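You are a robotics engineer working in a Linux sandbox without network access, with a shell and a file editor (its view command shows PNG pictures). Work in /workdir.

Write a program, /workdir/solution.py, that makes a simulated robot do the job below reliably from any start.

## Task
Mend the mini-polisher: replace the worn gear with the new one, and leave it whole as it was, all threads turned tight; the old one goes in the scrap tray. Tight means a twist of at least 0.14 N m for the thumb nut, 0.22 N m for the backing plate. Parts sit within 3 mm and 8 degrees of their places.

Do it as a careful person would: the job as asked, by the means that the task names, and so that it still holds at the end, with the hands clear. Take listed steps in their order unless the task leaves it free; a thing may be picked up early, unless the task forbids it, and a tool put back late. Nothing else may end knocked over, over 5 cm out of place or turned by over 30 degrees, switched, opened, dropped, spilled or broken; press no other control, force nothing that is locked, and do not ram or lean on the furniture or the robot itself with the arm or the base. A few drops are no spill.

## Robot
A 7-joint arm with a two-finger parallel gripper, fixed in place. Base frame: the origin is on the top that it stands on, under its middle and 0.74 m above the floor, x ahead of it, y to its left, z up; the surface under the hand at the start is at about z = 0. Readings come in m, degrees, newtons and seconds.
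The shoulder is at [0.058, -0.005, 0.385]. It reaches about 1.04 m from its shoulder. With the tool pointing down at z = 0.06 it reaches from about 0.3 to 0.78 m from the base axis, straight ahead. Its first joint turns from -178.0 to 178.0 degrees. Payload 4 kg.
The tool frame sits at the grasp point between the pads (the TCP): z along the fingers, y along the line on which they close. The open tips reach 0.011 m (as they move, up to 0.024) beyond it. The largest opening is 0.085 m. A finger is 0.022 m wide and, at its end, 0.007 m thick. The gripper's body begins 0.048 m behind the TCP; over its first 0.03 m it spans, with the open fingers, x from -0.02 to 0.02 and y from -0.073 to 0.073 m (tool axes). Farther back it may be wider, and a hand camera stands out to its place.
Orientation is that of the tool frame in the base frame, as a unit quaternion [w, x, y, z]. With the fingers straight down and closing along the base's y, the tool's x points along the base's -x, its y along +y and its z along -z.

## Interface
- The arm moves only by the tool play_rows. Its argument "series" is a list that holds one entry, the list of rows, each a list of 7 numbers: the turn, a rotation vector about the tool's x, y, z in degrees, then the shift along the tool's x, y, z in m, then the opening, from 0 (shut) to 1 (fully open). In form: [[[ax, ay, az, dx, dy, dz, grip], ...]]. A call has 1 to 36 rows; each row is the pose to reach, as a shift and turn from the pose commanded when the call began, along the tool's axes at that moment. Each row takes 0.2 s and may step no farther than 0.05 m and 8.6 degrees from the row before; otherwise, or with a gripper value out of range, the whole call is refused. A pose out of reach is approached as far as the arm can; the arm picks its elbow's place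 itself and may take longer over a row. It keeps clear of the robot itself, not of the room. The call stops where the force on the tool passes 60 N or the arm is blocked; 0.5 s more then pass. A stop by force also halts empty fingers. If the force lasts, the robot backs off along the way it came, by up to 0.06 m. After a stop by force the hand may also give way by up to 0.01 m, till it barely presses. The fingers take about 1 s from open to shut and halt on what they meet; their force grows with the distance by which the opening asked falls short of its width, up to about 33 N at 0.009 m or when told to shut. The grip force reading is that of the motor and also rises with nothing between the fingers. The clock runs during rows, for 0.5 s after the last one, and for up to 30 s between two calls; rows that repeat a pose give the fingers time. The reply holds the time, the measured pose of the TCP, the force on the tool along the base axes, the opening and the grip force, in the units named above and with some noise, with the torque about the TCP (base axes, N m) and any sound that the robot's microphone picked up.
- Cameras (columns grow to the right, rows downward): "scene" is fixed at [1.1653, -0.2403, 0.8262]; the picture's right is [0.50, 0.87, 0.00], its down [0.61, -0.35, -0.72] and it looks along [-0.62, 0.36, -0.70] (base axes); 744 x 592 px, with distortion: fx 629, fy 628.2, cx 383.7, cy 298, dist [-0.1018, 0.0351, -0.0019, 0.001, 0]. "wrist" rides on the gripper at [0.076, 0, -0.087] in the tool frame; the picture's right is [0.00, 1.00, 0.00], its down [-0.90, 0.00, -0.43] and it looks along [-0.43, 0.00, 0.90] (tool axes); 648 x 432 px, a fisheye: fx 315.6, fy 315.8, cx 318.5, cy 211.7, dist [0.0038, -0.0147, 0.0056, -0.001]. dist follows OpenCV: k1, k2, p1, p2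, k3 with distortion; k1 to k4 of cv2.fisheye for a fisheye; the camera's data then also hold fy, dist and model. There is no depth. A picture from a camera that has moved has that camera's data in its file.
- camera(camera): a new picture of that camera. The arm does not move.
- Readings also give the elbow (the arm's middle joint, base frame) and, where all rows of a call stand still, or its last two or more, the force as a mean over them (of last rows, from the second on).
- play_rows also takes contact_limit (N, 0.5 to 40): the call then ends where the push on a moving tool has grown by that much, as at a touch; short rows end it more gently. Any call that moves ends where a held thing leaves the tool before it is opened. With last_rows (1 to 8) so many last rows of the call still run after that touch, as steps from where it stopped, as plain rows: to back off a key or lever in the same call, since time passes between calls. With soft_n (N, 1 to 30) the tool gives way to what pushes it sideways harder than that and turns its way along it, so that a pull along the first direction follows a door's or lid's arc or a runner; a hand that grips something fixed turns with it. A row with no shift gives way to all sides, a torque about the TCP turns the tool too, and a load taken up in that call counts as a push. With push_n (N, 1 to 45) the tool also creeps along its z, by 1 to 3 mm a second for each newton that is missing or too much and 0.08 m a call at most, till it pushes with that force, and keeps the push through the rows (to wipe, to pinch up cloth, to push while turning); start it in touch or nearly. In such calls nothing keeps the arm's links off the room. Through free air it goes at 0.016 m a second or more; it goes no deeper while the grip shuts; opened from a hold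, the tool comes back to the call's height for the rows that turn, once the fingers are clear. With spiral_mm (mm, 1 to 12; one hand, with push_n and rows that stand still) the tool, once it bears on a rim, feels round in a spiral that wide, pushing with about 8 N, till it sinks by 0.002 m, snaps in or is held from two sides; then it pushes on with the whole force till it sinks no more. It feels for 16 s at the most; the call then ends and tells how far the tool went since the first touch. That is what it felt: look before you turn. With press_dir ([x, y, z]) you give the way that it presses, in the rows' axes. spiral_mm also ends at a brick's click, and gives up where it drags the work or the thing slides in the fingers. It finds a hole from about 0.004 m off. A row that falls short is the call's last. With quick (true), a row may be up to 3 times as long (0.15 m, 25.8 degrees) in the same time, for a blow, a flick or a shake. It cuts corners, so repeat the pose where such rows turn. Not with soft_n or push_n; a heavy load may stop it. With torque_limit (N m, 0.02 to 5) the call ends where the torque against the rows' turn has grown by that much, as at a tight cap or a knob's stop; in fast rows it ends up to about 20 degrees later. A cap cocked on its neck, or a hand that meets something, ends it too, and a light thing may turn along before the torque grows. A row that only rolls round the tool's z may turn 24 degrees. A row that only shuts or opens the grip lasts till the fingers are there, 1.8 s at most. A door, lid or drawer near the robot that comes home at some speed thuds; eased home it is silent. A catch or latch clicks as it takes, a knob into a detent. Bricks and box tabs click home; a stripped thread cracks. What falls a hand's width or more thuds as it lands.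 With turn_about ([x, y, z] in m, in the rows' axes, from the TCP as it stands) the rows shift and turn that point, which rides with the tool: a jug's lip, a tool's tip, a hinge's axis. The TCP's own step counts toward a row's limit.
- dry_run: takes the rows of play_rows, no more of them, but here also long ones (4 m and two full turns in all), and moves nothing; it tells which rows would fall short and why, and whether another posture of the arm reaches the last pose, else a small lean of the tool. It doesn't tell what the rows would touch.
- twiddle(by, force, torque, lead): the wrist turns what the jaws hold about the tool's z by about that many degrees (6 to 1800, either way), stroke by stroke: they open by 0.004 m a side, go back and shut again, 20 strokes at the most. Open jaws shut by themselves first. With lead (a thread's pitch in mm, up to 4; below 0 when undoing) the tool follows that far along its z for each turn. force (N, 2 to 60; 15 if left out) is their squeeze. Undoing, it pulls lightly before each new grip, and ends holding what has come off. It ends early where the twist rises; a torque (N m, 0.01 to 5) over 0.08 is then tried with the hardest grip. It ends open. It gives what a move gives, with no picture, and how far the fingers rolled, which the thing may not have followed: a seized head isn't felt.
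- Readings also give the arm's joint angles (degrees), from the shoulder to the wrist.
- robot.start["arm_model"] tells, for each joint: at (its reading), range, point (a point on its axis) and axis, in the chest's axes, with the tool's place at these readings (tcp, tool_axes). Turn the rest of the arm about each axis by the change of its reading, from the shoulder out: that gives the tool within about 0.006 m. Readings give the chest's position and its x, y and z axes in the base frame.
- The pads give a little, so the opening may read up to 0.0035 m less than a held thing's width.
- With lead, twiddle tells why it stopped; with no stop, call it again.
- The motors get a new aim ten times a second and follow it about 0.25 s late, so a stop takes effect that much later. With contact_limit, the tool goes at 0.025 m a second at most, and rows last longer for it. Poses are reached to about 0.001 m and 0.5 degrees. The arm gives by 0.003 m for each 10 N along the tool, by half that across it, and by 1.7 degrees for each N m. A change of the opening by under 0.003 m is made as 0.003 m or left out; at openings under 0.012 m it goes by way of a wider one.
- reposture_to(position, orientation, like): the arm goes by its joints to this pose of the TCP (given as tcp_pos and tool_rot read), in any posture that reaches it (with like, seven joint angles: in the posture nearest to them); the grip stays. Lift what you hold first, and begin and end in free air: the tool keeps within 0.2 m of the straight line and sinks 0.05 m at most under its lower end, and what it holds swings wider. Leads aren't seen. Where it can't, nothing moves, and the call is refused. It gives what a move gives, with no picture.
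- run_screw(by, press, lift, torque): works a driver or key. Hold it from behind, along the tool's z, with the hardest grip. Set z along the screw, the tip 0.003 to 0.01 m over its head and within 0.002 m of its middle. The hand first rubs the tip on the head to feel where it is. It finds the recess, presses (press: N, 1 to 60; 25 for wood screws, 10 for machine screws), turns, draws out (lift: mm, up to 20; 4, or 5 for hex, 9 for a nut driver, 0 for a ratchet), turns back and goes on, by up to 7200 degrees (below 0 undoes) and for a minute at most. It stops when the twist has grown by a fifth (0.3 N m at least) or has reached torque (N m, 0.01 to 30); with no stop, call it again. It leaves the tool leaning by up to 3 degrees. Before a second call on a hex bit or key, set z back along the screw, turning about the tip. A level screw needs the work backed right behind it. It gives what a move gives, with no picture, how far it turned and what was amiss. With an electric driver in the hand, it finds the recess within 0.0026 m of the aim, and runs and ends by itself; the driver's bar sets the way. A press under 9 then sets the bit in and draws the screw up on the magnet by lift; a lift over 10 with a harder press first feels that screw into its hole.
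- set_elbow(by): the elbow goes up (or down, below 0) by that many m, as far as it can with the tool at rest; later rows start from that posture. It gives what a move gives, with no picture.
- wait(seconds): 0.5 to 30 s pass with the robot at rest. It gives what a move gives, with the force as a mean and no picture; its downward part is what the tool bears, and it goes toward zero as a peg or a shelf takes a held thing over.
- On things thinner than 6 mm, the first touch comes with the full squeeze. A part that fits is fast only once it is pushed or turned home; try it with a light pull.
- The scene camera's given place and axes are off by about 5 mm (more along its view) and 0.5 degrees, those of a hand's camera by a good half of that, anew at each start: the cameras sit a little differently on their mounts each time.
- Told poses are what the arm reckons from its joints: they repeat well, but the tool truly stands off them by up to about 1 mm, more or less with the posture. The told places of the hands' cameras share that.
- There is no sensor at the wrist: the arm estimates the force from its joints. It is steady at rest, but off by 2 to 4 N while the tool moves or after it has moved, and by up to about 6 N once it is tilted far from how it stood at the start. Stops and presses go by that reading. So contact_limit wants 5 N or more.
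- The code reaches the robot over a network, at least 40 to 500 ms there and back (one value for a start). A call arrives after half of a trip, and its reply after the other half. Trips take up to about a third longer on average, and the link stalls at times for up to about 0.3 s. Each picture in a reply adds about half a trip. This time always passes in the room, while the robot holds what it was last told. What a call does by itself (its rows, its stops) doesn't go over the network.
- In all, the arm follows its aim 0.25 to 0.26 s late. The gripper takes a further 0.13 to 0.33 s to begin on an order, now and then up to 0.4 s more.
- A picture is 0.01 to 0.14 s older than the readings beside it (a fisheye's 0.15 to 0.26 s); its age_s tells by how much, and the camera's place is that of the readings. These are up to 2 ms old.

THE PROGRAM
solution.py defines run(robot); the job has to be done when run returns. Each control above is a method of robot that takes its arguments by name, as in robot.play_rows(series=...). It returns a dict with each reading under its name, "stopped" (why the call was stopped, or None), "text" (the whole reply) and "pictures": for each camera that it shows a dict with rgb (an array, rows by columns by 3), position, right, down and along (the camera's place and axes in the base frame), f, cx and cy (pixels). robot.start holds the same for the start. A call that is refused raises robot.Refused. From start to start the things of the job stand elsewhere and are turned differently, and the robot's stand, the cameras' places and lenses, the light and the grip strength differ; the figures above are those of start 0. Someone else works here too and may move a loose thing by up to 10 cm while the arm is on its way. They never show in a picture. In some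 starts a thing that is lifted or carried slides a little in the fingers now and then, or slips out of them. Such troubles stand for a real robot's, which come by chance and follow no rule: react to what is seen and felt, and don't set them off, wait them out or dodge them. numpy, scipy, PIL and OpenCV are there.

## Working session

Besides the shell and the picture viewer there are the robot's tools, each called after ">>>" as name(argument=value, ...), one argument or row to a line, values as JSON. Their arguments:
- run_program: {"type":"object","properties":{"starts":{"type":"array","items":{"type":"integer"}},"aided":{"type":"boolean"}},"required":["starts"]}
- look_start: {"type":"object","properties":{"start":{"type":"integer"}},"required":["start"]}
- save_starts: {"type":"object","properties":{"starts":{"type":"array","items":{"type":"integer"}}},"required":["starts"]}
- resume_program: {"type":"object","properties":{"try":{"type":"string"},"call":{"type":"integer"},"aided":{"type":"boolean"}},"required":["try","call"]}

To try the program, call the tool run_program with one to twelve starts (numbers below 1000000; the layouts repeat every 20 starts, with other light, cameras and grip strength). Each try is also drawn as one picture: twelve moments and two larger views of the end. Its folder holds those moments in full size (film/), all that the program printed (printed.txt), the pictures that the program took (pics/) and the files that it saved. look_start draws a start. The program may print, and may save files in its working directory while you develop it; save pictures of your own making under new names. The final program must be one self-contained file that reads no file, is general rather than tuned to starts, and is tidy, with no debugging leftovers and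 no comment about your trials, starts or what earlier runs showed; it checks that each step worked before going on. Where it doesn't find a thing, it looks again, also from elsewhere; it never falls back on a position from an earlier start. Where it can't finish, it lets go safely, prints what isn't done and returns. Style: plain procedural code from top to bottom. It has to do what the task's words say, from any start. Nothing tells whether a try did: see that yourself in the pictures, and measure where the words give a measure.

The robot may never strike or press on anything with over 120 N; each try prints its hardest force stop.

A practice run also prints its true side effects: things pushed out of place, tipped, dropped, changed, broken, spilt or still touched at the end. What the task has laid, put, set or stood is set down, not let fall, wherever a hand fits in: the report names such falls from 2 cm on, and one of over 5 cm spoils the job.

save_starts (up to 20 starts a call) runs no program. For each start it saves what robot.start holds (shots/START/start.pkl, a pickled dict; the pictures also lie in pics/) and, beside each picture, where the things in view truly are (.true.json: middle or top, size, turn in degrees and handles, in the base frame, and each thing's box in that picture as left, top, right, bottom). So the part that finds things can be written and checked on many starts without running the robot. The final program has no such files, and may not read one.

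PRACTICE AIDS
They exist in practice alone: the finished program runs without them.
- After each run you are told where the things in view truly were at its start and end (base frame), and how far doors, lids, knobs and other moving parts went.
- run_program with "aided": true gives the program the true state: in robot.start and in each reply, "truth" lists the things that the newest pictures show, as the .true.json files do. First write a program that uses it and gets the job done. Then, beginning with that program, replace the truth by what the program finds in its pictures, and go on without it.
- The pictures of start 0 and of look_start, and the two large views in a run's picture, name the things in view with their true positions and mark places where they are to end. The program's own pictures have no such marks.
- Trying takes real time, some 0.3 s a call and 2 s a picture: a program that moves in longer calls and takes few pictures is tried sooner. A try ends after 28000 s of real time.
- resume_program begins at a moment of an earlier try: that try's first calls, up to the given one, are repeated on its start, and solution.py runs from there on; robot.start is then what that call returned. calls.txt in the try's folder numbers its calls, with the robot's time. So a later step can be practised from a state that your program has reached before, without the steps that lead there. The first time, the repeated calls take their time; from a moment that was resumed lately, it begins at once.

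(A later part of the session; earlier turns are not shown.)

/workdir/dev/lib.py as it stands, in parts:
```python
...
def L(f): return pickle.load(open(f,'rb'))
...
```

```bash
cd /workdir; cat src/g_work.py src/h_run.py src/dbg.py; cat dev/build.py dev/ed.py dev/lib.py dev/mk.py dev/g.sh dev/ev.py
```

```text
# ---------------------------------------------------------------- work on the polisher

def working_heading(part, post, undoing):
    if part.pitch:
        return outward(post) + (-STROKE if undoing else STROKE) / 2
    return job.heading + 90 * job.side if part is COVER else job.heading


def feel_on_post(part):
    """Touch the part from above with a fingertip either side of its post; gives the height of its foot, or None."""
    post, post_top = post_of(part)
    opening = 14 * MM
    seated = part.seat + part.height + tip_reach(opening)
    travel(post, arm.heading if part.pitch else job.heading, opening=opening)
    move([*post, seated + post_top - part.seat + 5 * MM], hold=2)
    excess = descend(seated, beyond=5 * MM, step=4 * MM)
    log('feel', part.name, excess * 1000)  # DBG
    return part.seat + excess if excess > -3.5 * MM else None


def holds_on_thread(post):
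    """Pull lightly on the gripped part; tells whether its thread holds it, and if so slackens the pull again."""
    start, commanded = tcp()[2], arm.place.copy()
    shove(post, 6 * MM)
    if tcp()[2] - start > 4.3 * MM:
        return False
    move(commanded, free=False)
    return True


def unscrew(part, foot):
    """Undo a threaded part stroke by stroke until it comes away in the hand."""
    post, _ = post_of(part)
    for _ in range(18):
        jaws(0)
        if not between_fingers(part):
            raise Slipped
        rise = np.clip(part.seat + part.thread + 0.5 * MM - foot, 0, part.pitch * STROKE / 360)
        roll(-STROKE, -rise)
        foot += rise
        if foot > part.seat + part.thread - 0.3 * MM and not holds_on_thread(post):
            return
        jaws(part.width + 8 * MM)
        roll(arm.heading - outward(post) + STROKE / 2)
    raise Trouble(f'the {part.name} does not come off its thread')


def wring(post, height):
    """Work a gripped push-fit part along the spindle, twisting it to and fro, until the TCP is at that height."""
    sense, idle = np.sign(height - tcp()[2]), 0
    shove(post, sense * 5 * MM)
    while sense * (height - tcp()[2]) > 0.8 * MM and idle < 3:
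        before, lag = tcp()[2], abs(arm.place[2] - tcp()[2])
        roll(90 if arm.heading > outward(post) else -90, -sense * np.clip(11 * MM - lag, 0, 5 * MM))
        idle = idle + 1 if sense * (tcp()[2] - before) < 0.4 * MM else 0
    move([*post, tcp()[2]], free=False)
    return idle < 3


def take_off(part, foot):
    """Lift the part whose foot is at that height off its spindle or stud."""
    post, post_top = post_of(part)
    grasp = part.grasp + tip_reach(part.squeeze or part.width)
    travel(post, working_heading(part, post, True), opening=part.width + (14 if part.squeeze else 10) * MM)
    move([*post, foot + part.height - part.grasp + grasp + 6 * MM])
    if descend(foot + grasp, beyond=0, step=4 * MM) > 3 * MM:
        raise Slipped
    if part.pitch:
        unscrew(part, foot)
        foot = tcp()[2] - grasp
    else:
        jaws(part.squeeze)
    if not between_fingers(part):
        jaws(part.width + 10 * MM)
        raise Slipped
    take_hold(part, np.array([*post, foot]))
    if part.push_fit and not wring(post, post_top + grasp + 2 * MM):
        let_go(part)
        raise Slipped
    move([*post, max(post_top + grasp + 0.014, arm.place[2])], step=0.01)


def remove(part):
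    """Take a part off the polisher and put it by; if it gets away, find it and take it again."""
    job.places[part.name] = post_of(part)[0]
    for attempt in range(8):
        try:
            foot = feel_on_post(part) if attempt else part.seat
            if foot is None:
                pick_up(part)
            else:
                take_off(part, foot)
            job.stack_top = max(SPINDLE_TOP, part.seat)
            scrap() if part is WORN_GEAR else park()
            return
        except Slipped:
            log('SLIPPED', part.name)  # DBG
            job.places[part.name] = tcp()[:2]
            jaws(part.width + 10 * MM)
    raise Trouble(f'the {part.name} keeps slipping from the fingers')


def bring_over(part):
    """Carry the part just picked up to above its post; tells whether it still sits in the hand as it was gripped."""
    post, post_top = post_of(part)
    if job.hold.lean and part.pitch:
        return False
    gripped = None if part.squeeze else see_in_hand()
    heading = working_heading(part, post, False)
    if part is COVER:
        heading -= job.hold.ears
    travel(tcp_for([*post, 0], heading), heading, job.hold.lean)
    move(tcp_for([*post, post_top + 6 * MM], arm.heading))
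    if part.squeeze:
        return True
    now = see_in_hand()
    return gripped is not None and now is not None and length(now - gripped) < 1.6 * MM


def lower_onto_post(part):
    """Lower the held part over its post, feeling around for it if need be; tells whether it went on."""
    post, post_top = post_of(part)
    rest = post_top - 1.7 * MM if part.push_fit else part.seat + part.thread
    heading, start = arm.heading, post_top + 3 * MM
    nudges = [np.zeros(2)] + [size * unit(angle) for size, count in ((1.1 * MM, 6), (2.2 * MM, 8))
                              for angle in heading + np.arange(count) * 360 / count]
    for index, nudge in enumerate(nudges):
        turn = (0, 1.5, -1.5)[index % 3] if part is COVER else 0
        move(tcp_for([*(post + nudge), start], heading + turn), heading + turn, free=False)
        excess = descend(tcp_for([*post, rest], heading)[2], step=(2 if rest > post_top - 0.015 else 3) * MM)
        log('lowered', part.name, index, excess * 1000)  # DBG
        if excess < (1.4 if part.push_fit else 2.5) * MM or part.squeeze:
            return True
        start = rest + excess + 2.5 * MM
        move(arm.place + [0, 0, 2.5 * MM], free=False)
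    return False


def start_thread(part):
    """Turn the held part on its post under light pressure until the thread has it."""
    post, _ = post_of(part)
    move(arm.place - [0, 0, 1 * MM], free=False)
    for stroke in range(3):
        if stroke:
            move([*arm.place[:2], tcp()[2] + 1.5 * MM], free=False)
            roll(-STROKE)
            move(arm.place - [0, 0, 3.5 * MM], free=False)
        roll(STROKE, part.pitch * STROKE / 360)
        move([*arm.place[:2], tcp()[2]], free=False)
        if holds_on_thread(post):
            return True
        descend(arm.place[2] - 6 * MM)
    return False


def twisted_tight(part):
    """Let the wrist try the twist that the part is to have; tells whether the part stood up to it."""
    arm.reply = arm.robot.twiddle(by=60, force=30, torque=part.twist, lead=part.pitch / MM)
    show(arm.reply)  # DBG
    arm.opening = arm.reply['grip_width']
    arm.heading = outward(arm.place) + arm.reply['joint angles'][6]
    resync()
    return 'rose' in (arm.reply['stopped'] or '')


def screw_home(part):
    """Run a started part down its thread and tighten it."""
    post, _ = post_of(part)
    lowest = part.seat + part.grasp + tip_reach(part.width)
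    turned = STROKE
    for _ in range(16):
        move([*post, arm.place[2]], opening=part.width + 8 * MM, hold=3, free=False)
        roll(arm.heading - outward(post) - STROKE / 2)
        jaws(0)
        start = arm.heading
        sink = np.clip(arm.place[2] - lowest, 0, part.pitch * STROKE / 360)
        free_run = roll(STROKE, sink, torque_limit=part.twist * (0.9 if part.stud else 0.7))
        turned += start - arm.heading
        log('turned', turned)  # DBG
        if not free_run or turned > 360 * part.thread / part.pitch + STROKE:
            jaws(part.width + 8 * MM)
            if twisted_tight(part):
                return True
    return False


def press_home(part):
    """With the fingertips resting on a push-fit part, press it down until it is seated."""
    post, _ = post_of(part)
    seated = part.seat + part.height + tip_reach(arm.opening)
    for _ in range(24):
        shove(post, -5 * MM)
        if lift_force() > (25 if tcp()[2] < seated + 1.2 * MM else 48):
            break
    move([*post, tcp()[2]], free=False)
    return part.seat + tcp()[2] - seated


def put_on(part):
    """Get the held part onto its post and let go of it there; tells whether that worked."""
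    if not (bring_over(part) and lower_onto_post(part)):
        return False
    if part.pitch and not start_thread(part):
        return False
    if part.push_fit:
        wring(tcp()[:2], tcp_for([*job.spindle, part.seat + 1 * MM], arm.heading)[2])
    job.places.pop(part.name)
    job.hold = None
    if part.pitch and not screw_home(part):
        raise Trouble(f'the {part.name} does not come tight')
    jaws(part.width + (14 if part.squeeze else 10) * MM)
    return True


def sits_centred(part):
    """Tells whether a picture from straight above shows the part on the spindle's axis."""
    travel(job.spindle - 0.076 * unit(job.heading), job.heading, height=0.22)
    found = find_upright(look(), part, job.spindle, 0.02, part.seat)
    truth(part.name)  # DBG
    log('centred', [(np.round((f.place - job.spindle) * 1000, 2).tolist(), round(f.score, 2), round(f.agreed, 2)) for f in found])  # DBG
    return bool(found) and length(found[0].place - job.spindle) < 2 * MM


def install(part):
    """Fetch a part, fit it and check that it is home; if it is not, take it off and start over."""
    on_post = False
    for _ in range(10):
        try:
            fitted = False
            if not on_post:
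                pick_up(part)
                fitted = put_on(part)
                if not fitted:
                    log('NOT ON', part.name)  # DBG
                    park()
                    continue
            job.stack_top = max(SPINDLE_TOP, part.seat + part.height)
            foot, on_post = feel_on_post(part), False
            if foot is None:
                continue
            if part.push_fit:
                foot = press_home(part)
            log('foot', part.name, (foot - part.seat) * 1000)  # DBG
            if foot < part.seat + 2 * MM and (fitted or not part.pitch) and (part is not PAD or sits_centred(part)):
                job.places.pop(part.name, None)
                return
            take_off(part, foot)
            park()
        except Slipped:
            log('SLIPPED', part.name)  # DBG
            job.places[part.name] = tcp()[:2]
            on_post = length(tcp()[:2] - post_of(part)[0]) < 0.04
            jaws(part.width + 10 * MM)
    raise Trouble(f'the {part.name} cannot be fitted')


# ---------------------------------------------------------------- the job

def locate_polisher():
    """Find the polisher roughly, looking from other places too if need be."""
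    pictures = list(arm.robot.start['pictures'].values())
    for direction in (0, 50, -50, 100, -100, None):
        for picture in pictures:
            rough = spot_polisher(picture)
            if rough:
                travel(rough[0], rough[1], height=0.33)
                close = spot_polisher(look())
                if close:
                    return close
        if direction is not None:
            for step in np.linspace(outward(arm.place), direction, 4)[1:]:
                move([*(BASE_AXIS + 0.45 * unit(step)), 0.42], step)
            pictures = [look(), look('scene')]
    raise Trouble('the polisher is nowhere to be seen')


def survey():
    """Measure the polisher and the camera's mount, and find the free side of the bench, the new gear and the tray."""
    for attempt in range(3):
        job.spindle, job.heading = locate_polisher()
        pictures = []
        for turn in (0, 90, 180, -90):
            heading = outward(job.spindle) + np.clip(wrap(job.heading + turn - outward(job.spindle)), -155, 155)
            travel(job.spindle, heading, height=0.205 + 0.02 * attempt)
            pictures.append(look())
        wide = [look_at(on_polisher(0.05, 0.17 * side), height=0.31) for side in (1, -1)]
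        fitted = fit_polisher(pictures + wide, job.spindle, job.heading)
        if fitted:
            break
    else:
        raise Trouble('the thumb nuts cannot be made out')
    job.spindle, job.heading = fitted
    room = {side: np.sum(bench_room(picture, on_polisher(0.03, 0.22 * side), 0.2)[0] > 0.04)
            for side, picture in zip((1, -1), wide)}
    job.side = max(room, key=room.get)
    job.ears = job.heading + 90 * job.side
    log('side', job.side, room)  # DBG
    gears = [seen for picture in wide + pictures for seen in [spot_part(picture, NEW_GEAR, job.spindle, 0.36)] if seen]
    if gears:
        job.places[NEW_GEAR.name] = max(gears, key=lambda seen: seen.score).place
    search(NEW_GEAR)
    job.tray = find_tray(look('scene'))
    for along, across in ((0.35, 0), (0.2, 0.2), (0.2, -0.2), (-0.15, 0)):
        if job.tray is None:
            job.tray = find_tray(look_at(on_polisher(along, across), height=0.35))
    truth('tray'); log('tray', job.tray)  # DBG
    if job.tray is None:
        raise Trouble('the scrap tray is nowhere to be seen')
    survey_parking()


def withdraw():
    """Set down whatever is still in the hand, and raise the open hand clear."""
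    try:
        if job.hold:
            park()
    except (Trouble, Slipped):
        if job.hold:
            descend(0.02, step=4 * MM)
            let_go(job.hold.part)
    if arm.opening < 0.01:
        jaws(arm.reply['grip_width'] + 10 * MM)
    move([*arm.place[:2], max(arm.place[2], 0.28)])


def run(robot):
    job.mount, job.hold, job.places, job.stack_top = np.zeros(6), None, {}, PAD.seat + PAD.height
    steps = [('find the polisher, the new gear and the scrap tray', survey, ())]
    steps += [(f'take off the {part.name}', remove, (part,)) for part in TAKING_APART]
    steps += [(f'fit the {part.name}', install, (part,)) for part in PUTTING_TOGETHER]
    wake(robot)
    for index, (_, step, arguments) in enumerate(steps):
        try:
            log('=====', steps[index][0]); DBG.part = arguments[0].name if arguments else None; dump(index)  # DBG
            step(*arguments)
        except (Trouble, robot.Refused) as trouble:
            print(f'Stopped: {trouble}. Not done:', '; '.join(words for words, _, _ in steps[index:]))
            break
    else:
        print('The new gear is in, the polisher is whole and tight, and the worn gear is in the scrap tray.')
    withdraw()
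    look('scene'); truth('')  # DBG
import pickle, time as _time
from PIL import Image
LOG = open('log.txt', 'a')
DBG = SimpleNamespace(n=0, t0=_time.process_time())
def log(*a):
    print(*[np.round(x, 4) if isinstance(x, (np.ndarray, float, np.floating)) else x for x in a], file=LOG); LOG.flush()
def show(r):
    import sys
    f = sys._getframe(2); names = []
    while f and len(names) < 3 and f.f_code.co_name != 'run':
        names.append(f.f_code.co_name); f = f.f_back
    DBG.n += 1
    R = axes_of(r['tool_rot'])
    log('#%d' % DBG.n, '<'.join(names), 't', r['clock'], 'p', r['tcp_pos'], 'a %.1f' % math.degrees(math.atan2(R[0,1], -R[1,1])), 'F', r.get('mean force', r['force']), 'Tz', r['wrist_torque'][2], 'w', r['grip_width'], 'gf', r['grip_force'], 'J', [round(r['joint angles'][i]) for i in (0, 2, 6)], (r['stopped'] or '')[:110])
    extra=[l for l in r['text'].split('\n') if not l.startswith(('clock','tcp_pos','tool_rot','force:','wrist_torque','grip_width','grip_force','joint angles','elbow','chest','joints allow','mean force','stopped in row'))]
    if extra: log('    |', ' / '.join(extra)[:400])
def keep(r, cam):
    import sys
    DBG.n += 1
    name = '%04d_%s' % (DBG.n, sys._getframe(2).f_code.co_name)
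    pickle.dump(dict(picture=r['pictures'][cam], truth=r.get('truth'), mount=job.mount.copy(), reply={k: v for k, v in arm.reply.items() if k not in ('pictures', 'truth')}, part=getattr(DBG, 'part', None), job={k: v for k, v in vars(job).items() if k in ('spindle', 'heading')}), open(name + '.pkl', 'wb'))
    DBG.truth = r.get('truth') or []
    log('#%d' % DBG.n, 'PIC', name, cam)
def truth(name):
    for t in getattr(DBG, 'truth', []):
        if name in t['name']: log('   T', t['name'], t.get('centre', t.get('top')), 'yaw', t['yaw'], 'tilt', t.get('tilt'), t.get('foot_top_z'))


def dump(index):
    pickle.dump(dict(n=DBG.n, job={k: v for k, v in vars(job).items() if k != 'hold'}, arm={k: v for k, v in vars(arm).items() if k not in ('robot', 'reply')}), open('state%02d.pk' % index, 'wb'))


import sys, glob, re
final = len(sys.argv) > 1 and sys.argv[1] == 'final'
names = sorted(glob.glob('/workdir/src/[a-z]_*.py'))
text = ''
for n in names:
    text += open(n).read()
    if n.endswith('a_parts.py') and not final: text += open('/workdir/src/dbg.py').read()
if final:
    text = ''.join(l for l in text.splitlines(True) if not l.rstrip().endswith('# DBG'))
    text = text.replace('except robot.Refused as refusal:', 'except robot.Refused:')
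for extra in sys.argv[1:]:
    if extra.endswith('.py'): text += '\n\n' + open(extra).read()
compile(text, 'solution.py', 'exec')
open('/workdir/solution.py', 'w').write(text)
print(len(text.splitlines()), 'lines')
def sub(f,a,b):
    f='/workdir/src/'+f
    s=open(f).read(); assert s.count(a)==1,(f,a,s.count(a)); open(f,'w').write(s.replace(a,b))
import sys, pickle, time, glob; sys.path.insert(0,'/workdir/dev')
exec(''.join(open(n).read() for n in sorted(glob.glob('/workdir/src/[a-z]_*.py'))))
np.set_printoptions(precision=4,suppress=True,linewidth=170)
def log(*a): print(*[np.round(x, 4) if isinstance(x, (np.ndarray, float, np.floating)) else x for x in a])
def truth(*a): pass
job.mount=np.zeros(6); job.places={}; job.hold=None
from pk import sheet
def L(f): return pickle.load(open(f,'rb'))
def use(f):
    d=L(f); job.mount=d['mount']; vars(job).update(d['job']); return d
"""python3 dev/mk.py RUN STATE_INDEX body.py : build a resume harness with that run's job state"""
import sys,pickle,base64,subprocess
run,idx,body=sys.argv[1:4]
blob=base64.b64encode(open(f'/workdir/runs/{run}/state{int(idx):02d}.pk','rb').read()).decode()
open('/tmp/harness.py','w').write(f'''
def restore(robot, keep_arm=False):
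    import base64
    s = pickle.loads(base64.b64decode("{blob}"))
    vars(job).update(s['job']); job.hold = None
    vars(arm).update(s['arm']); arm.robot, arm.reply = robot, robot.start
    if not keep_arm:
        arm.heading = outward(tcp()) + robot.start['joint angles'][6]; resync(); arm.samples = 5
        arm.opening = robot.start['grip_width']
'''+open(body).read())
subprocess.run(['python3','/workdir/dev/build.py','/tmp/harness.py'])
#!/bin/bash
grep -E "^(in hand|lowered|NOT|plan|=====|SLIP|park|in tray|feel|foot|centred|ears|turned)|thud|crack|left the tool" $1/log.txt | cut -c1-${2:-150}
import sys,re,glob
for d in sorted(glob.glob(sys.argv[1]+'*'),key=lambda s:int(s.split('start')[1])):
    L=open(d+'/log.txt').read().split('\n'); out=[]; step=''
    for i,l in enumerate(L):
        if l.startswith('====='): step=l[6:]
        if l.startswith('SLIPPED'):
            c=next(x for x in L[i::-1] if x.startswith('#')); m=re.match(r'(#\d+) (\S+) t (\S+) p (\[.*?\])',c)
            T=next((x.strip() for x in L[i:] if x.startswith('   T')),'')
            out.append(f'  SLIP {step}: {m.groups() if m else c} {"LEFT" if "left the" in c else ""} -> {T[:75]}')
        elif l.startswith('NOT ON'): out.append('  NOTON '+step+' '+' '.join(re.sub(r'.*hold \[.*?\]','',x) for x in L[i-14:i] if x.startswith(('in hand','ears')))[:170])
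        elif l.startswith('lowered') and not re.search(r' 0 \S+$',l): out.append('  '+l)
        elif l.startswith(('RIGHT','POSE','LOST')): out.append('  '+l[:150])
    print(d); print('\n'.join(out[:int(sys.argv[2]) if len(sys.argv)>2 else 9]))
```

```bash
cd /workdir; ls runs | tr '\n' ' '; echo; ls runs/027_start28 | tr '\n' ' '; echo; cat /tmp/drop.py; cat dev/pk.py; ls dev; nproc; free -g
```

```text
002_start0 003_start0 004_start0 005_start0 006_start0 007_start0 008_start0 009_start0 010_start0 011_start0 012_start0 013_start0 014_start0 015_start0 016_start0 017_start0 018_start0 019_start0 019_start1 019_start11 019_start13 019_start14 019_start16 019_start17 019_start3 019_start5 019_start6 019_start7 019_start8 020_start0 020_start8 021_start1 021_start14 021_start3 021_start5 022_start10 022_start11 022_start12 022_start13 022_start15 022_start16 022_start17 022_start2 022_start4 022_start6 022_start7 022_start9 023_start13 024_start13 025_start9 026_start9 027_start1 027_start13 027_start14 027_start15 027_start23 027_start28 027_start30 027_start5 
0004_locate_polisher.pkl 0007_survey.pkl 0011_survey.pkl 0015_survey.pkl 0019_survey.pkl 0024_look_at.pkl 0027_look_at.pkl 0030_look_at.pkl 0032_survey.pkl 0036_look_at.pkl 0267_look_at.pkl 0271_pick_up.pkl 0284_look_at.pkl 0287_look_at.pkl 0290_look_at.pkl 0293_look_at.pkl 0296_run.pkl 0299_run.pkl 0302_run.pkl 0305_run.pkl 0308_run.pkl 0311_run.pkl 0314_run.pkl 0317_run.pkl 0320_run.pkl 0323_run.pkl 0326_run.pkl 0329_run.pkl 0332_run.pkl 0335_run.pkl 0338_run.pkl 0341_run.pkl 0344_run.pkl 0347_run.pkl 0350_run.pkl 0353_run.pkl 0356_run.pkl 0359_run.pkl 0362_run.pkl 0365_run.pkl 0368_run.pkl 0371_run.pkl 0374_run.pkl 0377_run.pkl 0380_run.pkl 0383_run.pkl calls.txt film film.png log.txt pics printed.txt solution.py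 state00.pk 
import random
def fling():
    part=job.hold.part
    for _ in range(100):
        p=on_polisher(random.uniform(-0.1,0.3), job.side*random.uniform(0.09,0.27))
        if 0.42<length(p-BASE_AXIS)<0.64: break
    H=outward(p)+random.uniform(-20,40)*(-job.side)
    travel(p,H,0,height=0.22)
    move(lean=random.choice([30,70,90,105,115,115]))
    move([*p,0.19])
    job.hold=None; jaws(0.085); job.places[part.name]=p
    move([*p,0.24],lean=0)
park=fling; scrap=fling
def run(robot):
    random.seed(int(robot.start['tcp_pos'][0]*1e4))
    job.mount, job.hold, job.places, job.stack_top = np.zeros(6), None, {}, PAD.seat + PAD.height
    wake(robot); survey()
    for part in TAKING_APART+[NEW_GEAR]:
        log('=====',part.name); DBG.part=part.name
        try:
            if part is NEW_GEAR: pick_up(part); fling()
            else: remove(part)
        except (Trouble,Slipped) as e: log('TROUBLE',e)
    DBG.part='wide'; T={}
    dump(0)
    for al,ac in ((-0.05,0.2),(0.12,0.2),(0.28,0.2),(0.1,0.0)):
        look_at(on_polisher(al,ac*job.side),height=0.27)
        for t in DBG.truth:
            if 'centre' in t and t['size'][0]<0.13 and t['name'] not in('tape roll','scrap tray'): T[t['name'],round(t['centre'][0],2),round(t['centre'][1],2)]=t
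    for k,t in T.items():
        log('ITEM',t['name'],t['centre'],t['yaw'],t.get('tilt'))
        if t['centre'][2]<-0.02: continue
        DBG.part=(t['name'],t['centre'],t.get('tilt'))
        c=np.array(t['centre'][:2]); H=outward(c)
        for al,ac in ((-0.1,0),(0.02,0.12),(0.02,-0.12)):
            q=c+al*unit(H)+ac*unit(H+90)-BASE_AXIS; q=BASE_AXIS+q/length(q)*np.clip(length(q),0.3,0.7)
            travel(q,H,0,0.085); look()
import sys, pickle, glob, numpy as np
from PIL import Image, ImageDraw
def pmont(files, out, cols=3, crop=None, scale=1):
    ims=[]
    for f in files:
        im=Image.fromarray(pickle.load(open(f,'rb'))['picture']['rgb'])
        if crop: im=im.crop(crop)
        if scale!=1: im=im.resize((int(im.width*scale),int(im.height*scale)),Image.LANCZOS)
        ImageDraw.Draw(im).text((3,3),f[-34:],fill=(255,0,255)); ims.append(im)
    sheet(ims,out,cols)
def sheet(ims,out,cols):
    ims=[Image.fromarray(np.clip(i,0,255).astype(np.uint8)) if isinstance(i,np.ndarray) else i for i in ims]
    w=max(i.width for i in ims);h=max(i.height for i in ims); rows=(len(ims)+cols-1)//cols
    M=Image.new('RGB',(w*cols,h*rows))
    for k,i in enumerate(ims): M.paste(i,((k%cols)*w,(k//cols)*h))
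    M.save(out)
if __name__=='__main__':
    import argparse
    ap=argparse.ArgumentParser(); ap.add_argument('out'); ap.add_argument('files',nargs='+'); ap.add_argument('-c',type=int,default=3); ap.add_argument('-s',type=float,default=1); ap.add_argument('--crop')
    a=ap.parse_args(); pmont(a.files,a.out,a.c,tuple(map(int,a.crop.split(','))) if a.crop else None,a.s)
base.py
build.py
c1.py
cal0.npy
cal19.pkl
e1.py
e2.py
e3.py
e4.py
ed.py
ev.py
g.sh
lay.py
lib.py
m1.py
mk.py
mont.py
pk.py
t.py
t1.py
t2.py
t3.py
t4.py
t5.py
t6.py
t7.py
t8.py
v0.py
2
               total        used        free      shared  buff/cache   available
Mem:               3           0           3           0           0           3
Swap:              0           0           0
```

```bash
cd /workdir; for s in 1 5 13 14 15 28 30; do echo == $s; grep -E "SLIP|ITEM|   T|Trace|Error" runs/027_start$s/log.txt | cut -c1-170 | tail -14; tail -3 runs/027_start$s/printed.txt | cut -c1-200; done 2>&1 | head -130
```

```text
== 1
   T new gear [0.584, 0.441, 0.011] yaw -116.0 tilt 0 [0.0, 0.022]
   T new gear [0.584, 0.441, 0.011] yaw -116.0 tilt 0 [0.0, 0.022]
   T new gear [0.584, 0.441, 0.011] yaw -116.0 tilt 0 [0.0, 0.022]
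   T new gear [0.584, 0.441, 0.011] yaw -116.0 tilt 0 [0.0, 0.022]
   T new gear [0.584, 0.441, 0.011] yaw -116.0 tilt 0 [0.0, 0.022]
   T new gear [0.584, 0.441, 0.011] yaw -116.0 tilt 0 [0.0, 0.022]
   T new gear [0.584, 0.441, 0.011] yaw -116.0 tilt 0 [0.0, 0.022]
   T new gear [0.584, 0.441, 0.011] yaw -116.0 tilt 0 [0.0, 0.022]
   T new gear [0.584, 0.441, 0.011] yaw -116.0 tilt 0 [0.0, 0.022]
   T new gear [0.584, 0.441, 0.011] yaw -116.0 tilt 0 [0.0, 0.022]
   T new gear [0.584, 0.441, 0.011] yaw -116.0 tilt 0 [0.0, 0.022]
   T new gear [0.584, 0.441, 0.011] yaw -116.0 tilt 0 [0.0, 0.022]
   T scrap tray [0.755, 0.31, 0.004] yaw 0.0 tilt None None
   T scrap tray [0.755, 0.31, 0.015] yaw 0.0 tilt 0 [0.0, 0.03]
== 5
   T new gear [0.076, -0.263, 0.011] yaw -5.0 tilt 0 [0.0, 0.022]
   T new gear [0.076, -0.263, 0.011] yaw -5.0 tilt 0 [0.0, 0.022]
   T new gear [0.076, -0.263, 0.011] yaw -5.0 tilt 0 [0.0, 0.022]
   T new gear [0.076, -0.263, 0.011] yaw -5.0 tilt 0 [0.0, 0.022]
   T new gear [0.076, -0.263, 0.011] yaw -5.0 tilt 0 [0.0, 0.022]
   T new gear [0.076, -0.263, 0.011] yaw -5.0 tilt 0 [0.0, 0.022]
   T new gear [0.076, -0.263, 0.011] yaw -5.0 tilt 0 [0.0, 0.022]
   T scrap tray [0.26, -0.855, 0.004] yaw -90.0 tilt None None
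== 13
   T new gear [0.271, 0.323, 0.011] yaw -87.0 tilt 0 [0.0, 0.022]
   T new gear [0.271, 0.323, 0.011] yaw -87.0 tilt 0 [0.0, 0.022]
   T new gear [0.271, 0.323, 0.011] yaw -87.0 tilt 0 [0.0, 0.022]
   T new gear [0.271, 0.323, 0.011] yaw -87.0 tilt 0 [0.0, 0.022]
   T new gear [0.271, 0.323, 0.011] yaw -87.0 tilt 0 [0.0, 0.022]
   T new gear [0.271, 0.323, 0.011] yaw -87.0 tilt 0 [0.0, 0.022]
   T new gear [0.271, 0.323, 0.011] yaw -87.0 tilt 0 [0.0, 0.022]
   T scrap tray [0.755, 0.36, 0.004] yaw 0.0 tilt None None
SLIPPED grease seal
== 14
   T new gear [0.309, 0.096, 0.011] yaw -69.0 tilt 0 [0.0, 0.022]
   T new gear [0.309, 0.096, 0.011] yaw -69.0 tilt 0 [0.0, 0.022]
   T new gear [0.309, 0.096, 0.011] yaw -69.0 tilt 0 [0.0, 0.022]
   T new gear [0.309, 0.096, 0.011] yaw -69.0 tilt 0 [0.0, 0.022]
   T new gear [0.309, 0.096, 0.011] yaw -69.0 tilt 0 [0.0, 0.022]
   T new gear [0.309, 0.096, 0.011] yaw -69.0 tilt 0 [0.0, 0.022]
   T new gear [0.309, 0.096, 0.011] yaw -69.0 tilt 0 [0.0, 0.022]
   T scrap tray [0.753, -0.244, 0.004] yaw -45.0 tilt None None
SLIPPED foam pad
SLIPPED right thumb nut
SLIPPED left thumb nut
== 15
   T new gear [0.228, 0.338, 0.011] yaw -126.0 tilt 0 [0.0, 0.022]
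   T new gear [0.228, 0.338, 0.011] yaw -126.0 tilt 0 [0.0, 0.022]
   T new gear [0.228, 0.338, 0.011] yaw -126.0 tilt 0 [0.0, 0.022]
   T new gear [0.228, 0.338, 0.011] yaw -126.0 tilt 0 [0.0, 0.022]
   T new gear [0.228, 0.338, 0.011] yaw -126.0 tilt 0 [0.0, 0.022]
   T new gear [0.228, 0.338, 0.011] yaw -126.0 tilt 0 [0.0, 0.022]
   T new gear [0.228, 0.338, 0.011] yaw -126.0 tilt 0 [0.0, 0.022]
   T new gear [0.228, 0.338, 0.011] yaw -126.0 tilt 0 [0.0, 0.022]
   T new gear [0.228, 0.338, 0.011] yaw -126.0 tilt 0 [0.0, 0.022]
   T new gear [0.228, 0.338, 0.011] yaw -126.0 tilt 0 [0.0, 0.022]
   T scrap tray [0.855, 0.36, 0.004] yaw 0.0 tilt None None
SLIPPED grease seal
== 28
   T new gear [0.314, 0.447, 0.011] yaw 143.0 tilt 0 [0.0, 0.022]
   T scrap tray [0.705, 0.36, 0.004] yaw 0.0 tilt None None
   T new gear [0.314, 0.447, 0.011] yaw 143.0 tilt 0 [0.0, 0.022]
   T new gear [0.314, 0.447, 0.011] yaw 143.0 tilt 0 [0.0, 0.022]
ITEM new gear [0.609, 0.078, 0.011] -78.0 0
ITEM ball bearing [0.559, 0.148, 0.005] 53.0 0
ITEM gear cover [0.542, 0.19, 0.012] 108.0 0
ITEM grease seal [0.326, 0.148, 0.004] 22.0 0
ITEM dust collar [0.62, 0.173, 0.006] -121.0 180
ITEM foam pad [0.548, 0.038, 0.011] 17.0 0
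ITEM thumb nut [0.406, 0.103, 0.01] 167.0 77
ITEM thumb nut [0.362, 0.165, 0.011] 126.0 90
ITEM backing plate [0.701, 0.011, 0.015] 167.0 48
ITEM worn gear [0.634, 0.027, 0.011] 19.0 0
== 30
   T new gear [0.222, 0.203, 0.011] yaw -88.0 tilt 0 [0.0, 0.022]
   T new gear [0.222, 0.203, 0.011] yaw -88.0 tilt 0 [0.0, 0.022]
   T new gear [0.222, 0.203, 0.011] yaw -88.0 tilt 0 [0.0, 0.022]
   T new gear [0.222, 0.203, 0.011] yaw -88.0 tilt 0 [0.0, 0.022]
   T new gear [0.222, 0.203, 0.011] yaw -88.0 tilt 0 [0.0, 0.022]
   T new gear [0.222, 0.203, 0.011] yaw -88.0 tilt 0 [0.0, 0.022]
   T new gear [0.222, 0.203, 0.011] yaw -88.0 tilt 0 [0.0, 0.022]
   T scrap tray [0.805, 0.26, 0.004] yaw 0.0 tilt None None
SLIPPED foam pad
Refused: row 1 steps farther than a row can; nothing moved
```

```bash
cd /workdir; for s in 13 15; do echo == $s; grep -B22 -A12 "SLIPPED grease" runs/027_start$s/log.txt | cut -c1-210; done; for s in 1 5 13; do cat runs/027_start$s/printed.txt | tail -5; tail -5 runs/027_start$s/log.txt | cut -c1-200; done
```

```text
== 13
#82 move<fling<remove t 183.0 p [0.6591, 0.1366, 0.2194] a 12.7 F [-1.3, -2.0, 0.1] Tz 0.26 w 0.032 gf 37.8 J [49, 52, 131] 
#83 move<fling<remove t 184.1 p [0.6588, 0.1364, 0.1903] a 12.7 F [0.5, -1.7, 1.6] Tz 0.34 w 0.032 gf 38.1 J [50, 52, 128] 
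#84 jaws<fling<remove t 186.2 p [0.6586, 0.1363, 0.189] a 12.7 F [0.64, -1.83, 1.7] Tz 0.34 w 0.0852 gf 0.0 J [50, 52, 128] 
    | heard: thud
#85 move<fling<remove t 190.2 p [0.6589, 0.1355, 0.2397] a 12.7 F [-1.4, -1.3, 0.0] Tz 0.13 w 0.0852 gf 0.1 J [31, 44, 20] 
===== grease seal
#86 move<travel<take_off t 193.4 p [0.39, 0.2898, 0.1689] a -0.1 F [-0.1, -1.7, 0.2] Tz 0.14 w 0.0372 gf 0.0 J [72, 48, -3] 
#87 move<take_off<remove t 195.3 p [0.3906, 0.2901, 0.137] a -0.1 F [0.1, -1.6, 0.4] Tz 0.13 w 0.0372 gf 0.0 J [70, 44, 0] 
#88 move<descend<take_off t 197.1 p [0.3896, 0.291, 0.1234] a -0.1 F [0.4, -2.4, 1.0] Tz 0.17 w 0.0372 gf 0.0 J [69, 42, 1] 
#89 jaws<take_off<remove t 198.7 p [0.3899, 0.2902, 0.1237] a -0.1 F [0.28, -2.48, 1.11] Tz 0.17 w 0.0268 gf 38.0 J [69, 42, 1] 
#90 move<shove<wring t 200.2 p [0.39, 0.2902, 0.1239] a -0.1 F [0.59, -1.88, -12.02] Tz 0.18 w 0.0268 gf 38.4 J [69, 42, 0] 
#91 roll<wring<take_off t 202.3 p [0.3904, 0.2905, 0.1314] a 90.0 F [-4.9, -2.2, -8.6] Tz 0.11 w 0.0268 gf 37.6 J [46, 6, 56] 
#92 roll<wring<take_off t 204.4 p [0.3904, 0.2906, 0.1374] a 0.0 F [-1.8, -2.6, -6.8] Tz 0.1 w 0.0268 gf 37.8 J [69, 43, -2] 
#93 roll<wring<take_off t 206.4 p [0.3905, 0.2904, 0.1417] a 90.5 F [-3.1, -2.7, -9.5] Tz 0.06 w 0.0268 gf 37.5 J [45, 5, 55] 
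#94 roll<wring<take_off t 208.5 p [0.3905, 0.2908, 0.1474] a -0.2 F [-1.7, -3.2, -5.2] Tz 0.07 w 0.0268 gf 37.7 J [71, 47, 0] 
#95 roll<wring<take_off t 210.6 p [0.3909, 0.2906, 0.1523] a 90.0 F [-0.5, -2.6, -7.9] Tz 0.17 w 0.0268 gf 37.8 J [43, 3, 52] 
#96 roll<wring<take_off t 212.6 p [0.3909, 0.2909, 0.1595] a -0.2 F [-1.5, -1.3, 0.7] Tz 0.18 w 0.0268 gf 38.3 J [71, 46, -2] 
#97 move<wring<take_off t 213.7 p [0.39, 0.2904, 0.1592] a 0.1 F [-1.7, -1.3, 0.9] Tz 0.19 w 0.0268 gf 37.8 J [71, 46, -2] 
#98 move<take_off<remove t 215.0 p [0.39, 0.2901, 0.1699] a 0.1 F [-0.9, -2.0, 0.1] Tz 0.08 w 0.0268 gf 38.0 J [72, 47, -3] 
#99 move<travel<fling t 216.3 p [0.3896, 0.2901, 0.2206] a 0.1 F [-1.1, -1.6, -0.5] Tz 0.13 w 0.0268 gf 37.4 J [74, 51, -8] 
#100 move<travel<fling t 218.9 p [0.6165, 0.1859, 0.219] a 40.7 F [-1.3, -1.7, 0.3] Tz 0.17 w 0.0 gf 27.3 J [37, 38, 43] stopped in row 7: the held thing left the tool; the commanded pose is now the measured on
    | heard: thud
SLIPPED grease seal
#101 jaws<remove t 220.8 p [0.6165, 0.1859, 0.2189] a 40.7 F [-1.57, -1.68, 0.31] Tz 0.17 w 0.0368 gf 0.2 J [37, 38, 43] 
#102 move<travel<feel_on_post t 223.2 p [0.3895, 0.2901, 0.1697] a -0.1 F [-1.3, -1.6, 0.2] Tz 0.13 w 0.014 gf 0.1 J [72, 47, -3] 
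#103 move<feel_on_post<remove t 224.7 p [0.3902, 0.2901, 0.1679] a 0.0 F [-1.44, -2.17, 0.56] Tz 0.29 w 0.014 gf 0.1 J [72, 47, -3] 
#104 move<descend<feel_on_post t 227.8 p [0.3904, 0.2901, 0.1258] a 0.0 F [-0.8, -1.2, 1.9] Tz 0.25 w 0.014 gf 0.0 J [69, 42, 0] 
feel grease seal -5.5597
#105 move<travel<look_at t 229.1 p [0.3906, 0.2899, 0.2006] a -0.1 F [-1.8, -1.3, -0.1] Tz 0.02 w 0.014 gf 0.0 J [73, 50, -6] 
#106 move<travel<look_at t 231.2 p [0.5872, 0.1867, 0.1991] a 0.0 F [-0.1, -0.4, -0.9] Tz 0.17 w 0.014 gf 0.2 J [44, 47, 8] 
#108 PIC 0108_look_at wrist
spot grease seal []
#109 move<travel<look_at t 234.9 p [0.5866, 0.1871, 0.3002] a 0.0 F [-0.7, -1.2, 1.1] Tz 0.12 w 0.014 gf 0.0 J [44, 50, 4] 
#110 roll<travel<look_at t 237.4 p [0.5876, 0.1867, 0.2994] a -90.0 F [0.2, -2.6, -0.7] Tz 0.15 w 0.014 gf 0.0 J [52, 78, -74] 
#111 move<travel<look_at t 238.7 p [0.6173, 0.2168, 0.299] a -89.9 F [-2.6, 0.2, 0.6] Tz 0.21 w 0.014 gf 0.0 J [49, 75, -80] 
== 15
#93 move<fling<remove t 165.4 p [0.5642, 0.1635, 0.2198] a 5.4 F [-0.4, 1.0, -1.2] Tz -0.02 w 0.032 gf 35.6 J [62, 40, -41] 
#94 move<fling<remove t 167.0 p [0.5635, 0.1638, 0.1901] a 5.4 F [0.8, -0.2, -0.4] Tz 0.25 w 0.032 gf 36.5 J [61, 37, -43] 
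#95 jaws<fling<remove t 168.8 p [0.5635, 0.1638, 0.19] a 5.3 F [0.68, -0.12, -0.44] Tz 0.21 w 0.085 gf 0.1 J [61, 37, -43] 
    | heard: thud
#96 move<fling<remove t 172.6 p [0.5625, 0.1637, 0.239] a 5.5 F [-1.1, -0.4, 0.1] Tz -0.06 w 0.085 gf 0.1 J [16, -4, -14] 
===== grease seal
#97 move<travel<take_off t 174.9 p [0.4914, 0.29, 0.1699] a -0.2 F [-0.7, -0.5, -0.1] Tz 0.07 w 0.0371 gf 0.0 J [33, -1, -35] 
#98 move<take_off<remove t 176.5 p [0.4897, 0.2901, 0.1371] a -0.2 F [-0.4, -0.8, -0.5] Tz 0.01 w 0.0371 gf 0.1 J [33, -1, -35] 
#99 move<descend<take_off t 177.9 p [0.4898, 0.2904, 0.124] a -0.2 F [1.2, 0.2, 0.5] Tz 0.04 w 0.0371 gf 0.0 J [33, -1, -35] 
#100 jaws<take_off<remove t 179.3 p [0.4897, 0.2904, 0.1238] a -0.2 F [1.02, 0.23, 0.62] Tz 0.04 w 0.0266 gf 35.7 J [33, -1, -35] 
#101 move<shove<wring t 180.5 p [0.4901, 0.2902, 0.127] a -0.2 F [0.39, -0.59, -5.72] Tz -0.03 w 0.0266 gf 35.7 J [33, -1, -35] 
#102 roll<wring<take_off t 182.3 p [0.4903, 0.2902, 0.1337] a 90.2 F [-1.0, -3.1, -4.9] Tz -0.08 w 0.0266 gf 35.7 J [13, -37, 26] 
#103 roll<wring<take_off t 184.1 p [0.4904, 0.29, 0.1379] a -0.6 F [-2.6, -1.9, -5.7] Tz -0.11 w 0.0266 gf 35.5 J [35, 3, -32] 
#104 roll<wring<take_off t 185.9 p [0.4908, 0.2904, 0.1435] a 90.2 F [-1.5, 0.7, -4.8] Tz 0.02 w 0.0266 gf 36.3 J [16, -31, 31] 
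#105 roll<wring<take_off t 187.7 p [0.4903, 0.2909, 0.1482] a -0.3 F [-0.7, -1.4, -3.3] Tz 0.02 w 0.0266 gf 36.0 J [54, 34, -8] 
#106 roll<wring<take_off t 189.4 p [0.4909, 0.2897, 0.1533] a 90.1 F [-2.4, 0.8, -5.7] Tz 0.02 w 0.0266 gf 36.1 J [15, -32, 32] 
#107 roll<wring<take_off t 191.2 p [0.4909, 0.2905, 0.1595] a -0.1 F [0.4, -0.6, -0.4] Tz 0.03 w 0.0266 gf 35.7 J [54, 35, -8] 
#108 move<wring<take_off t 192.0 p [0.4899, 0.2899, 0.1594] a 0.1 F [0.9, -0.4, -0.2] Tz 0.05 w 0.0266 gf 35.9 J [54, 34, -8] 
#109 move<take_off<remove t 193.0 p [0.4897, 0.2896, 0.1704] a 0.2 F [0.2, -0.4, -0.9] Tz -0.02 w 0.0266 gf 36.0 J [54, 35, -8] 
#110 move<travel<fling t 194.2 p [0.4899, 0.2893, 0.2202] a 0.1 F [-0.9, 0.4, -2.1] Tz -0.06 w 0.0266 gf 36.1 J [55, 37, -11] 
#111 move<travel<fling t 196.1 p [0.5341, 0.1898, 0.2201] a 44.2 F [-1.4, 2.1, 1.1] Tz 0.04 w 0.0 gf 14.8 J [37, 26, 38] stopped in row 6: the held thing left the tool; the commanded pose is now the measured on
    | heard: thud
SLIPPED grease seal
#112 jaws<remove t 197.7 p [0.534, 0.1901, 0.2202] a 44.2 F [-1.32, 2.19, 1.11] Tz 0.07 w 0.0367 gf 0.1 J [37, 26, 38] 
#113 move<travel<feel_on_post t 199.5 p [0.4906, 0.2896, 0.1693] a -0.3 F [0.7, -0.7, 0.5] Tz -0.01 w 0.014 gf 0.1 J [55, 36, -8] 
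#114 move<feel_on_post<remove t 200.7 p [0.4901, 0.2898, 0.1687] a -0.2 F [1.02, -0.23, 0.4] Tz -0.05 w 0.014 gf 0.1 J [55, 36, -8] 
#115 move<descend<feel_on_post t 203.5 p [0.49, 0.2901, 0.1258] a -0.2 F [1.7, -0.5, 2.0] Tz 0.03 w 0.014 gf 0.0 J [53, 33, -6] 
feel grease seal -5.5597
#116 move<travel<look_at t 205.3 p [0.4902, 0.2899, 0.1987] a -0.2 F [0.6, 0.7, 1.1] Tz 0.01 w 0.014 gf 0.1 J [55, 36, -10] 
#117 move<travel<look_at t 206.6 p [0.5041, 0.1899, 0.1992] a 0.0 F [0.3, 0.0, -0.2] Tz -0.04 w 0.014 gf 0.1 J [46, 36, 2] 
#119 PIC 0119_look_at wrist
spot grease seal [([0.5691, 0.1194], 0.97, 0.92)]
rivals [0.7289]
plan grease seal -75.0665 0 0.5
#120 roll<travel<pick_up t 209.7 p [0.5042, 0.1903, 0.1998] a -75.0 F [0.6, 0.4, 0.7] Tz -0.07 w 0.014 gf 0.0 J [62, 70, -52] 
#284 PIC 0284_look_at wrist
#285 move<travel<look_at t 594.7 p [0.6409, 0.0401, 0.2691] a 0.1 F [0.1, -0.3, -0.5] Tz -0.14 w 0.0849 gf 0.0 J [22, 38, 14] 
#287 PIC 0287_look_at wrist
#288 move<travel<look_at t 598.2 p [0.4592, 0.2404, 0.2704] a 0.1 F [-0.9, -0.6, -1.3] Tz -0.07 w 0.0849 gf 0.1 J [57, 41, -9] 
#290 PIC 0290_look_at wrist
#263 PIC 0263_look_at wrist
#264 move<travel<look_at t 546.0 p [-0.0011, -0.6568, 0.2695] a -90.0 F [1.7, 0.3, -1.4] Tz -0.12 w 0.0852 gf 0.0 J [-96, -2, 5] 
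#266 PIC 0266_look_at wrist
#267 move<travel<look_at t 549.7 p [0.1904, -0.5614, 0.2686] a -89.8 F [1.2, -0.9, -0.1] Tz 0.03 w 0.0852 gf 0.0 J [-79, -3, -14] 
#269 PIC 0269_look_at wrist
#295 PIC 0295_look_at wrist
#296 move<travel<look_at t 685.7 p [0.6406, 0.0907, 0.269] a 0.1 F [-1.6, -0.4, 0.2] Tz 0.18 w 0.0852 gf 0.0 J [-17, -68, 140] 
#298 PIC 0298_look_at wrist
#299 move<travel<look_at t 690.0 p [0.4599, 0.2908, 0.2698] a 0.1 F [-0.3, -1.0, 0.2] Tz 0.16 w 0.0852 gf 0.0 J [1, -69, 105] 
#301 PIC 0301_look_at wrist
```

```bash
cd /workdir; cat > /tmp/a.py <<'E'
exec(open('dev/lib.py').read())
for s in (1,5,13,14,15,28):
    fs=sorted(glob.glob(f'runs/027_start{s}/*.pkl'))
    print(s,len(fs))
    for f in fs[-4:]:
        d=L(f); print('  ',f,None if d['truth'] is None else [(t['name'],t.get('tilt')) for t in d['truth']])
E
python3 /tmp/a.py; grep -E "^(spot|rivals|plan|TROUBLE|=====|SLIP)" runs/027_start13/log.txt | sed -n 12,70p | cut -c1-150; cat runs/027_start13/printed.txt
```

```text
1 22
   runs/027_start1/0281_look_at.pkl []
   runs/027_start1/0284_look_at.pkl []
   runs/027_start1/0287_look_at.pkl []
   runs/027_start1/0290_look_at.pkl []
5 16
   runs/027_start5/0260_look_at.pkl []
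   runs/027_start5/0263_look_at.pkl []
   runs/027_start5/0266_look_at.pkl []
   runs/027_start5/0269_look_at.pkl []
13 21
   runs/027_start13/0292_look_at.pkl []
   runs/027_start13/0295_look_at.pkl []
   runs/027_start13/0298_look_at.pkl []
   runs/027_start13/0301_look_at.pkl []
14 46
   runs/027_start14/0518_look_at.pkl []
   runs/027_start14/0521_look_at.pkl []
   runs/027_start14/0524_look_at.pkl []
   runs/027_start14/0527_look_at.pkl []
15 21
   runs/027_start15/0293_look_at.pkl []
   runs/027_start15/0296_look_at.pkl []
   runs/027_start15/0299_look_at.pkl []
   runs/027_start15/0302_look_at.pkl []
28 46
   runs/027_start28/0374_run.pkl [('new gear', 0), ('ball bearing', 0), ('gear cover', 0), ('grease seal', 0), ('dust collar', 180), ('foam pad', 0), ('thumb nut', 77), ('thumb nut', 90), ('backing plate', 48), ('worn gear', 0), ('scrap tray', None)]
   runs/027_start28/0377_run.pkl [('new gear', 0), ('ball bearing', 0), ('gear cover', 0), ('grease seal', 0), ('dust collar', 180), ('foam pad', 0), ('thumb nut', 77), ('thumb nut', 90), ('backing plate', 48), ('worn gear', 0), ('scrap tray', None), ('scrap tray', 0)]
   runs/027_start28/0380_run.pkl [('new gear', 0), ('ball bearing', 0), ('gear cover', 0), ('grease seal', 0), ('dust collar', 180), ('foam pad', 0), ('thumb nut', 77), ('thumb nut', 90), ('backing plate', 48), ('worn gear', 0), ('scrap tray', None), ('scrap tray', 0)]
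   runs/027_start28/0383_run.pkl [('new gear', 0), ('ball bearing', 0), ('gear cover', 0), ('grease seal', 0), ('dust collar', 180), ('foam pad', 0), ('thumb nut', 77), ('thumb nut', 90), ('backing plate', 48), ('worn gear', 0), ('scrap tray', None)]
spot new gear [([0.2712, 0.3232], 0.79, 0.79)]
rivals [1.0593 1.0593]
===== foam pad
===== backing plate
===== dust collar
===== grease seal
SLIPPED grease seal
spot grease seal []
spot grease seal [([0.7622, 0.1645], 0.97, 0.77)]
rivals [0.7925]
plan grease seal 0.0231 8 5.0917
spot grease seal [([0.7626, 0.1635], 0.97, 0.83)]
rivals [0.5028]
===== right thumb nut
===== left thumb nut
===== gear cover
===== ball bearing
===== worn gear
===== new gear
spot new gear [([0.2708, 0.3231], 0.76, 0.67)]
rivals [1.0112 1.0112]
plan new gear 45.0231 0 3.1833
spot new gear []
spot new gear [([0.1845, 0.3486], 0.73, 0.59)]
rivals [0.9035 0.9035 0.928 ]
plan new gear 0.0231 0 3.0
spot new gear [([0.1842, 0.3488], 0.76, 0.81)]
rivals [1.0549 1.0549 1.1327]
```

```bash
cd /workdir; python3 dev/pk.py /tmp/m.png runs/027_start1/0284_look_at.pkl runs/027_start5/0263_look_at.pkl runs/027_start13/0295_look_at.pkl runs/027_start14/0521_look_at.pkl runs/027_start15/0296_look_at.pkl runs/027_start28/0287_look_at.pkl -c 3
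```

```text
(no output)
```

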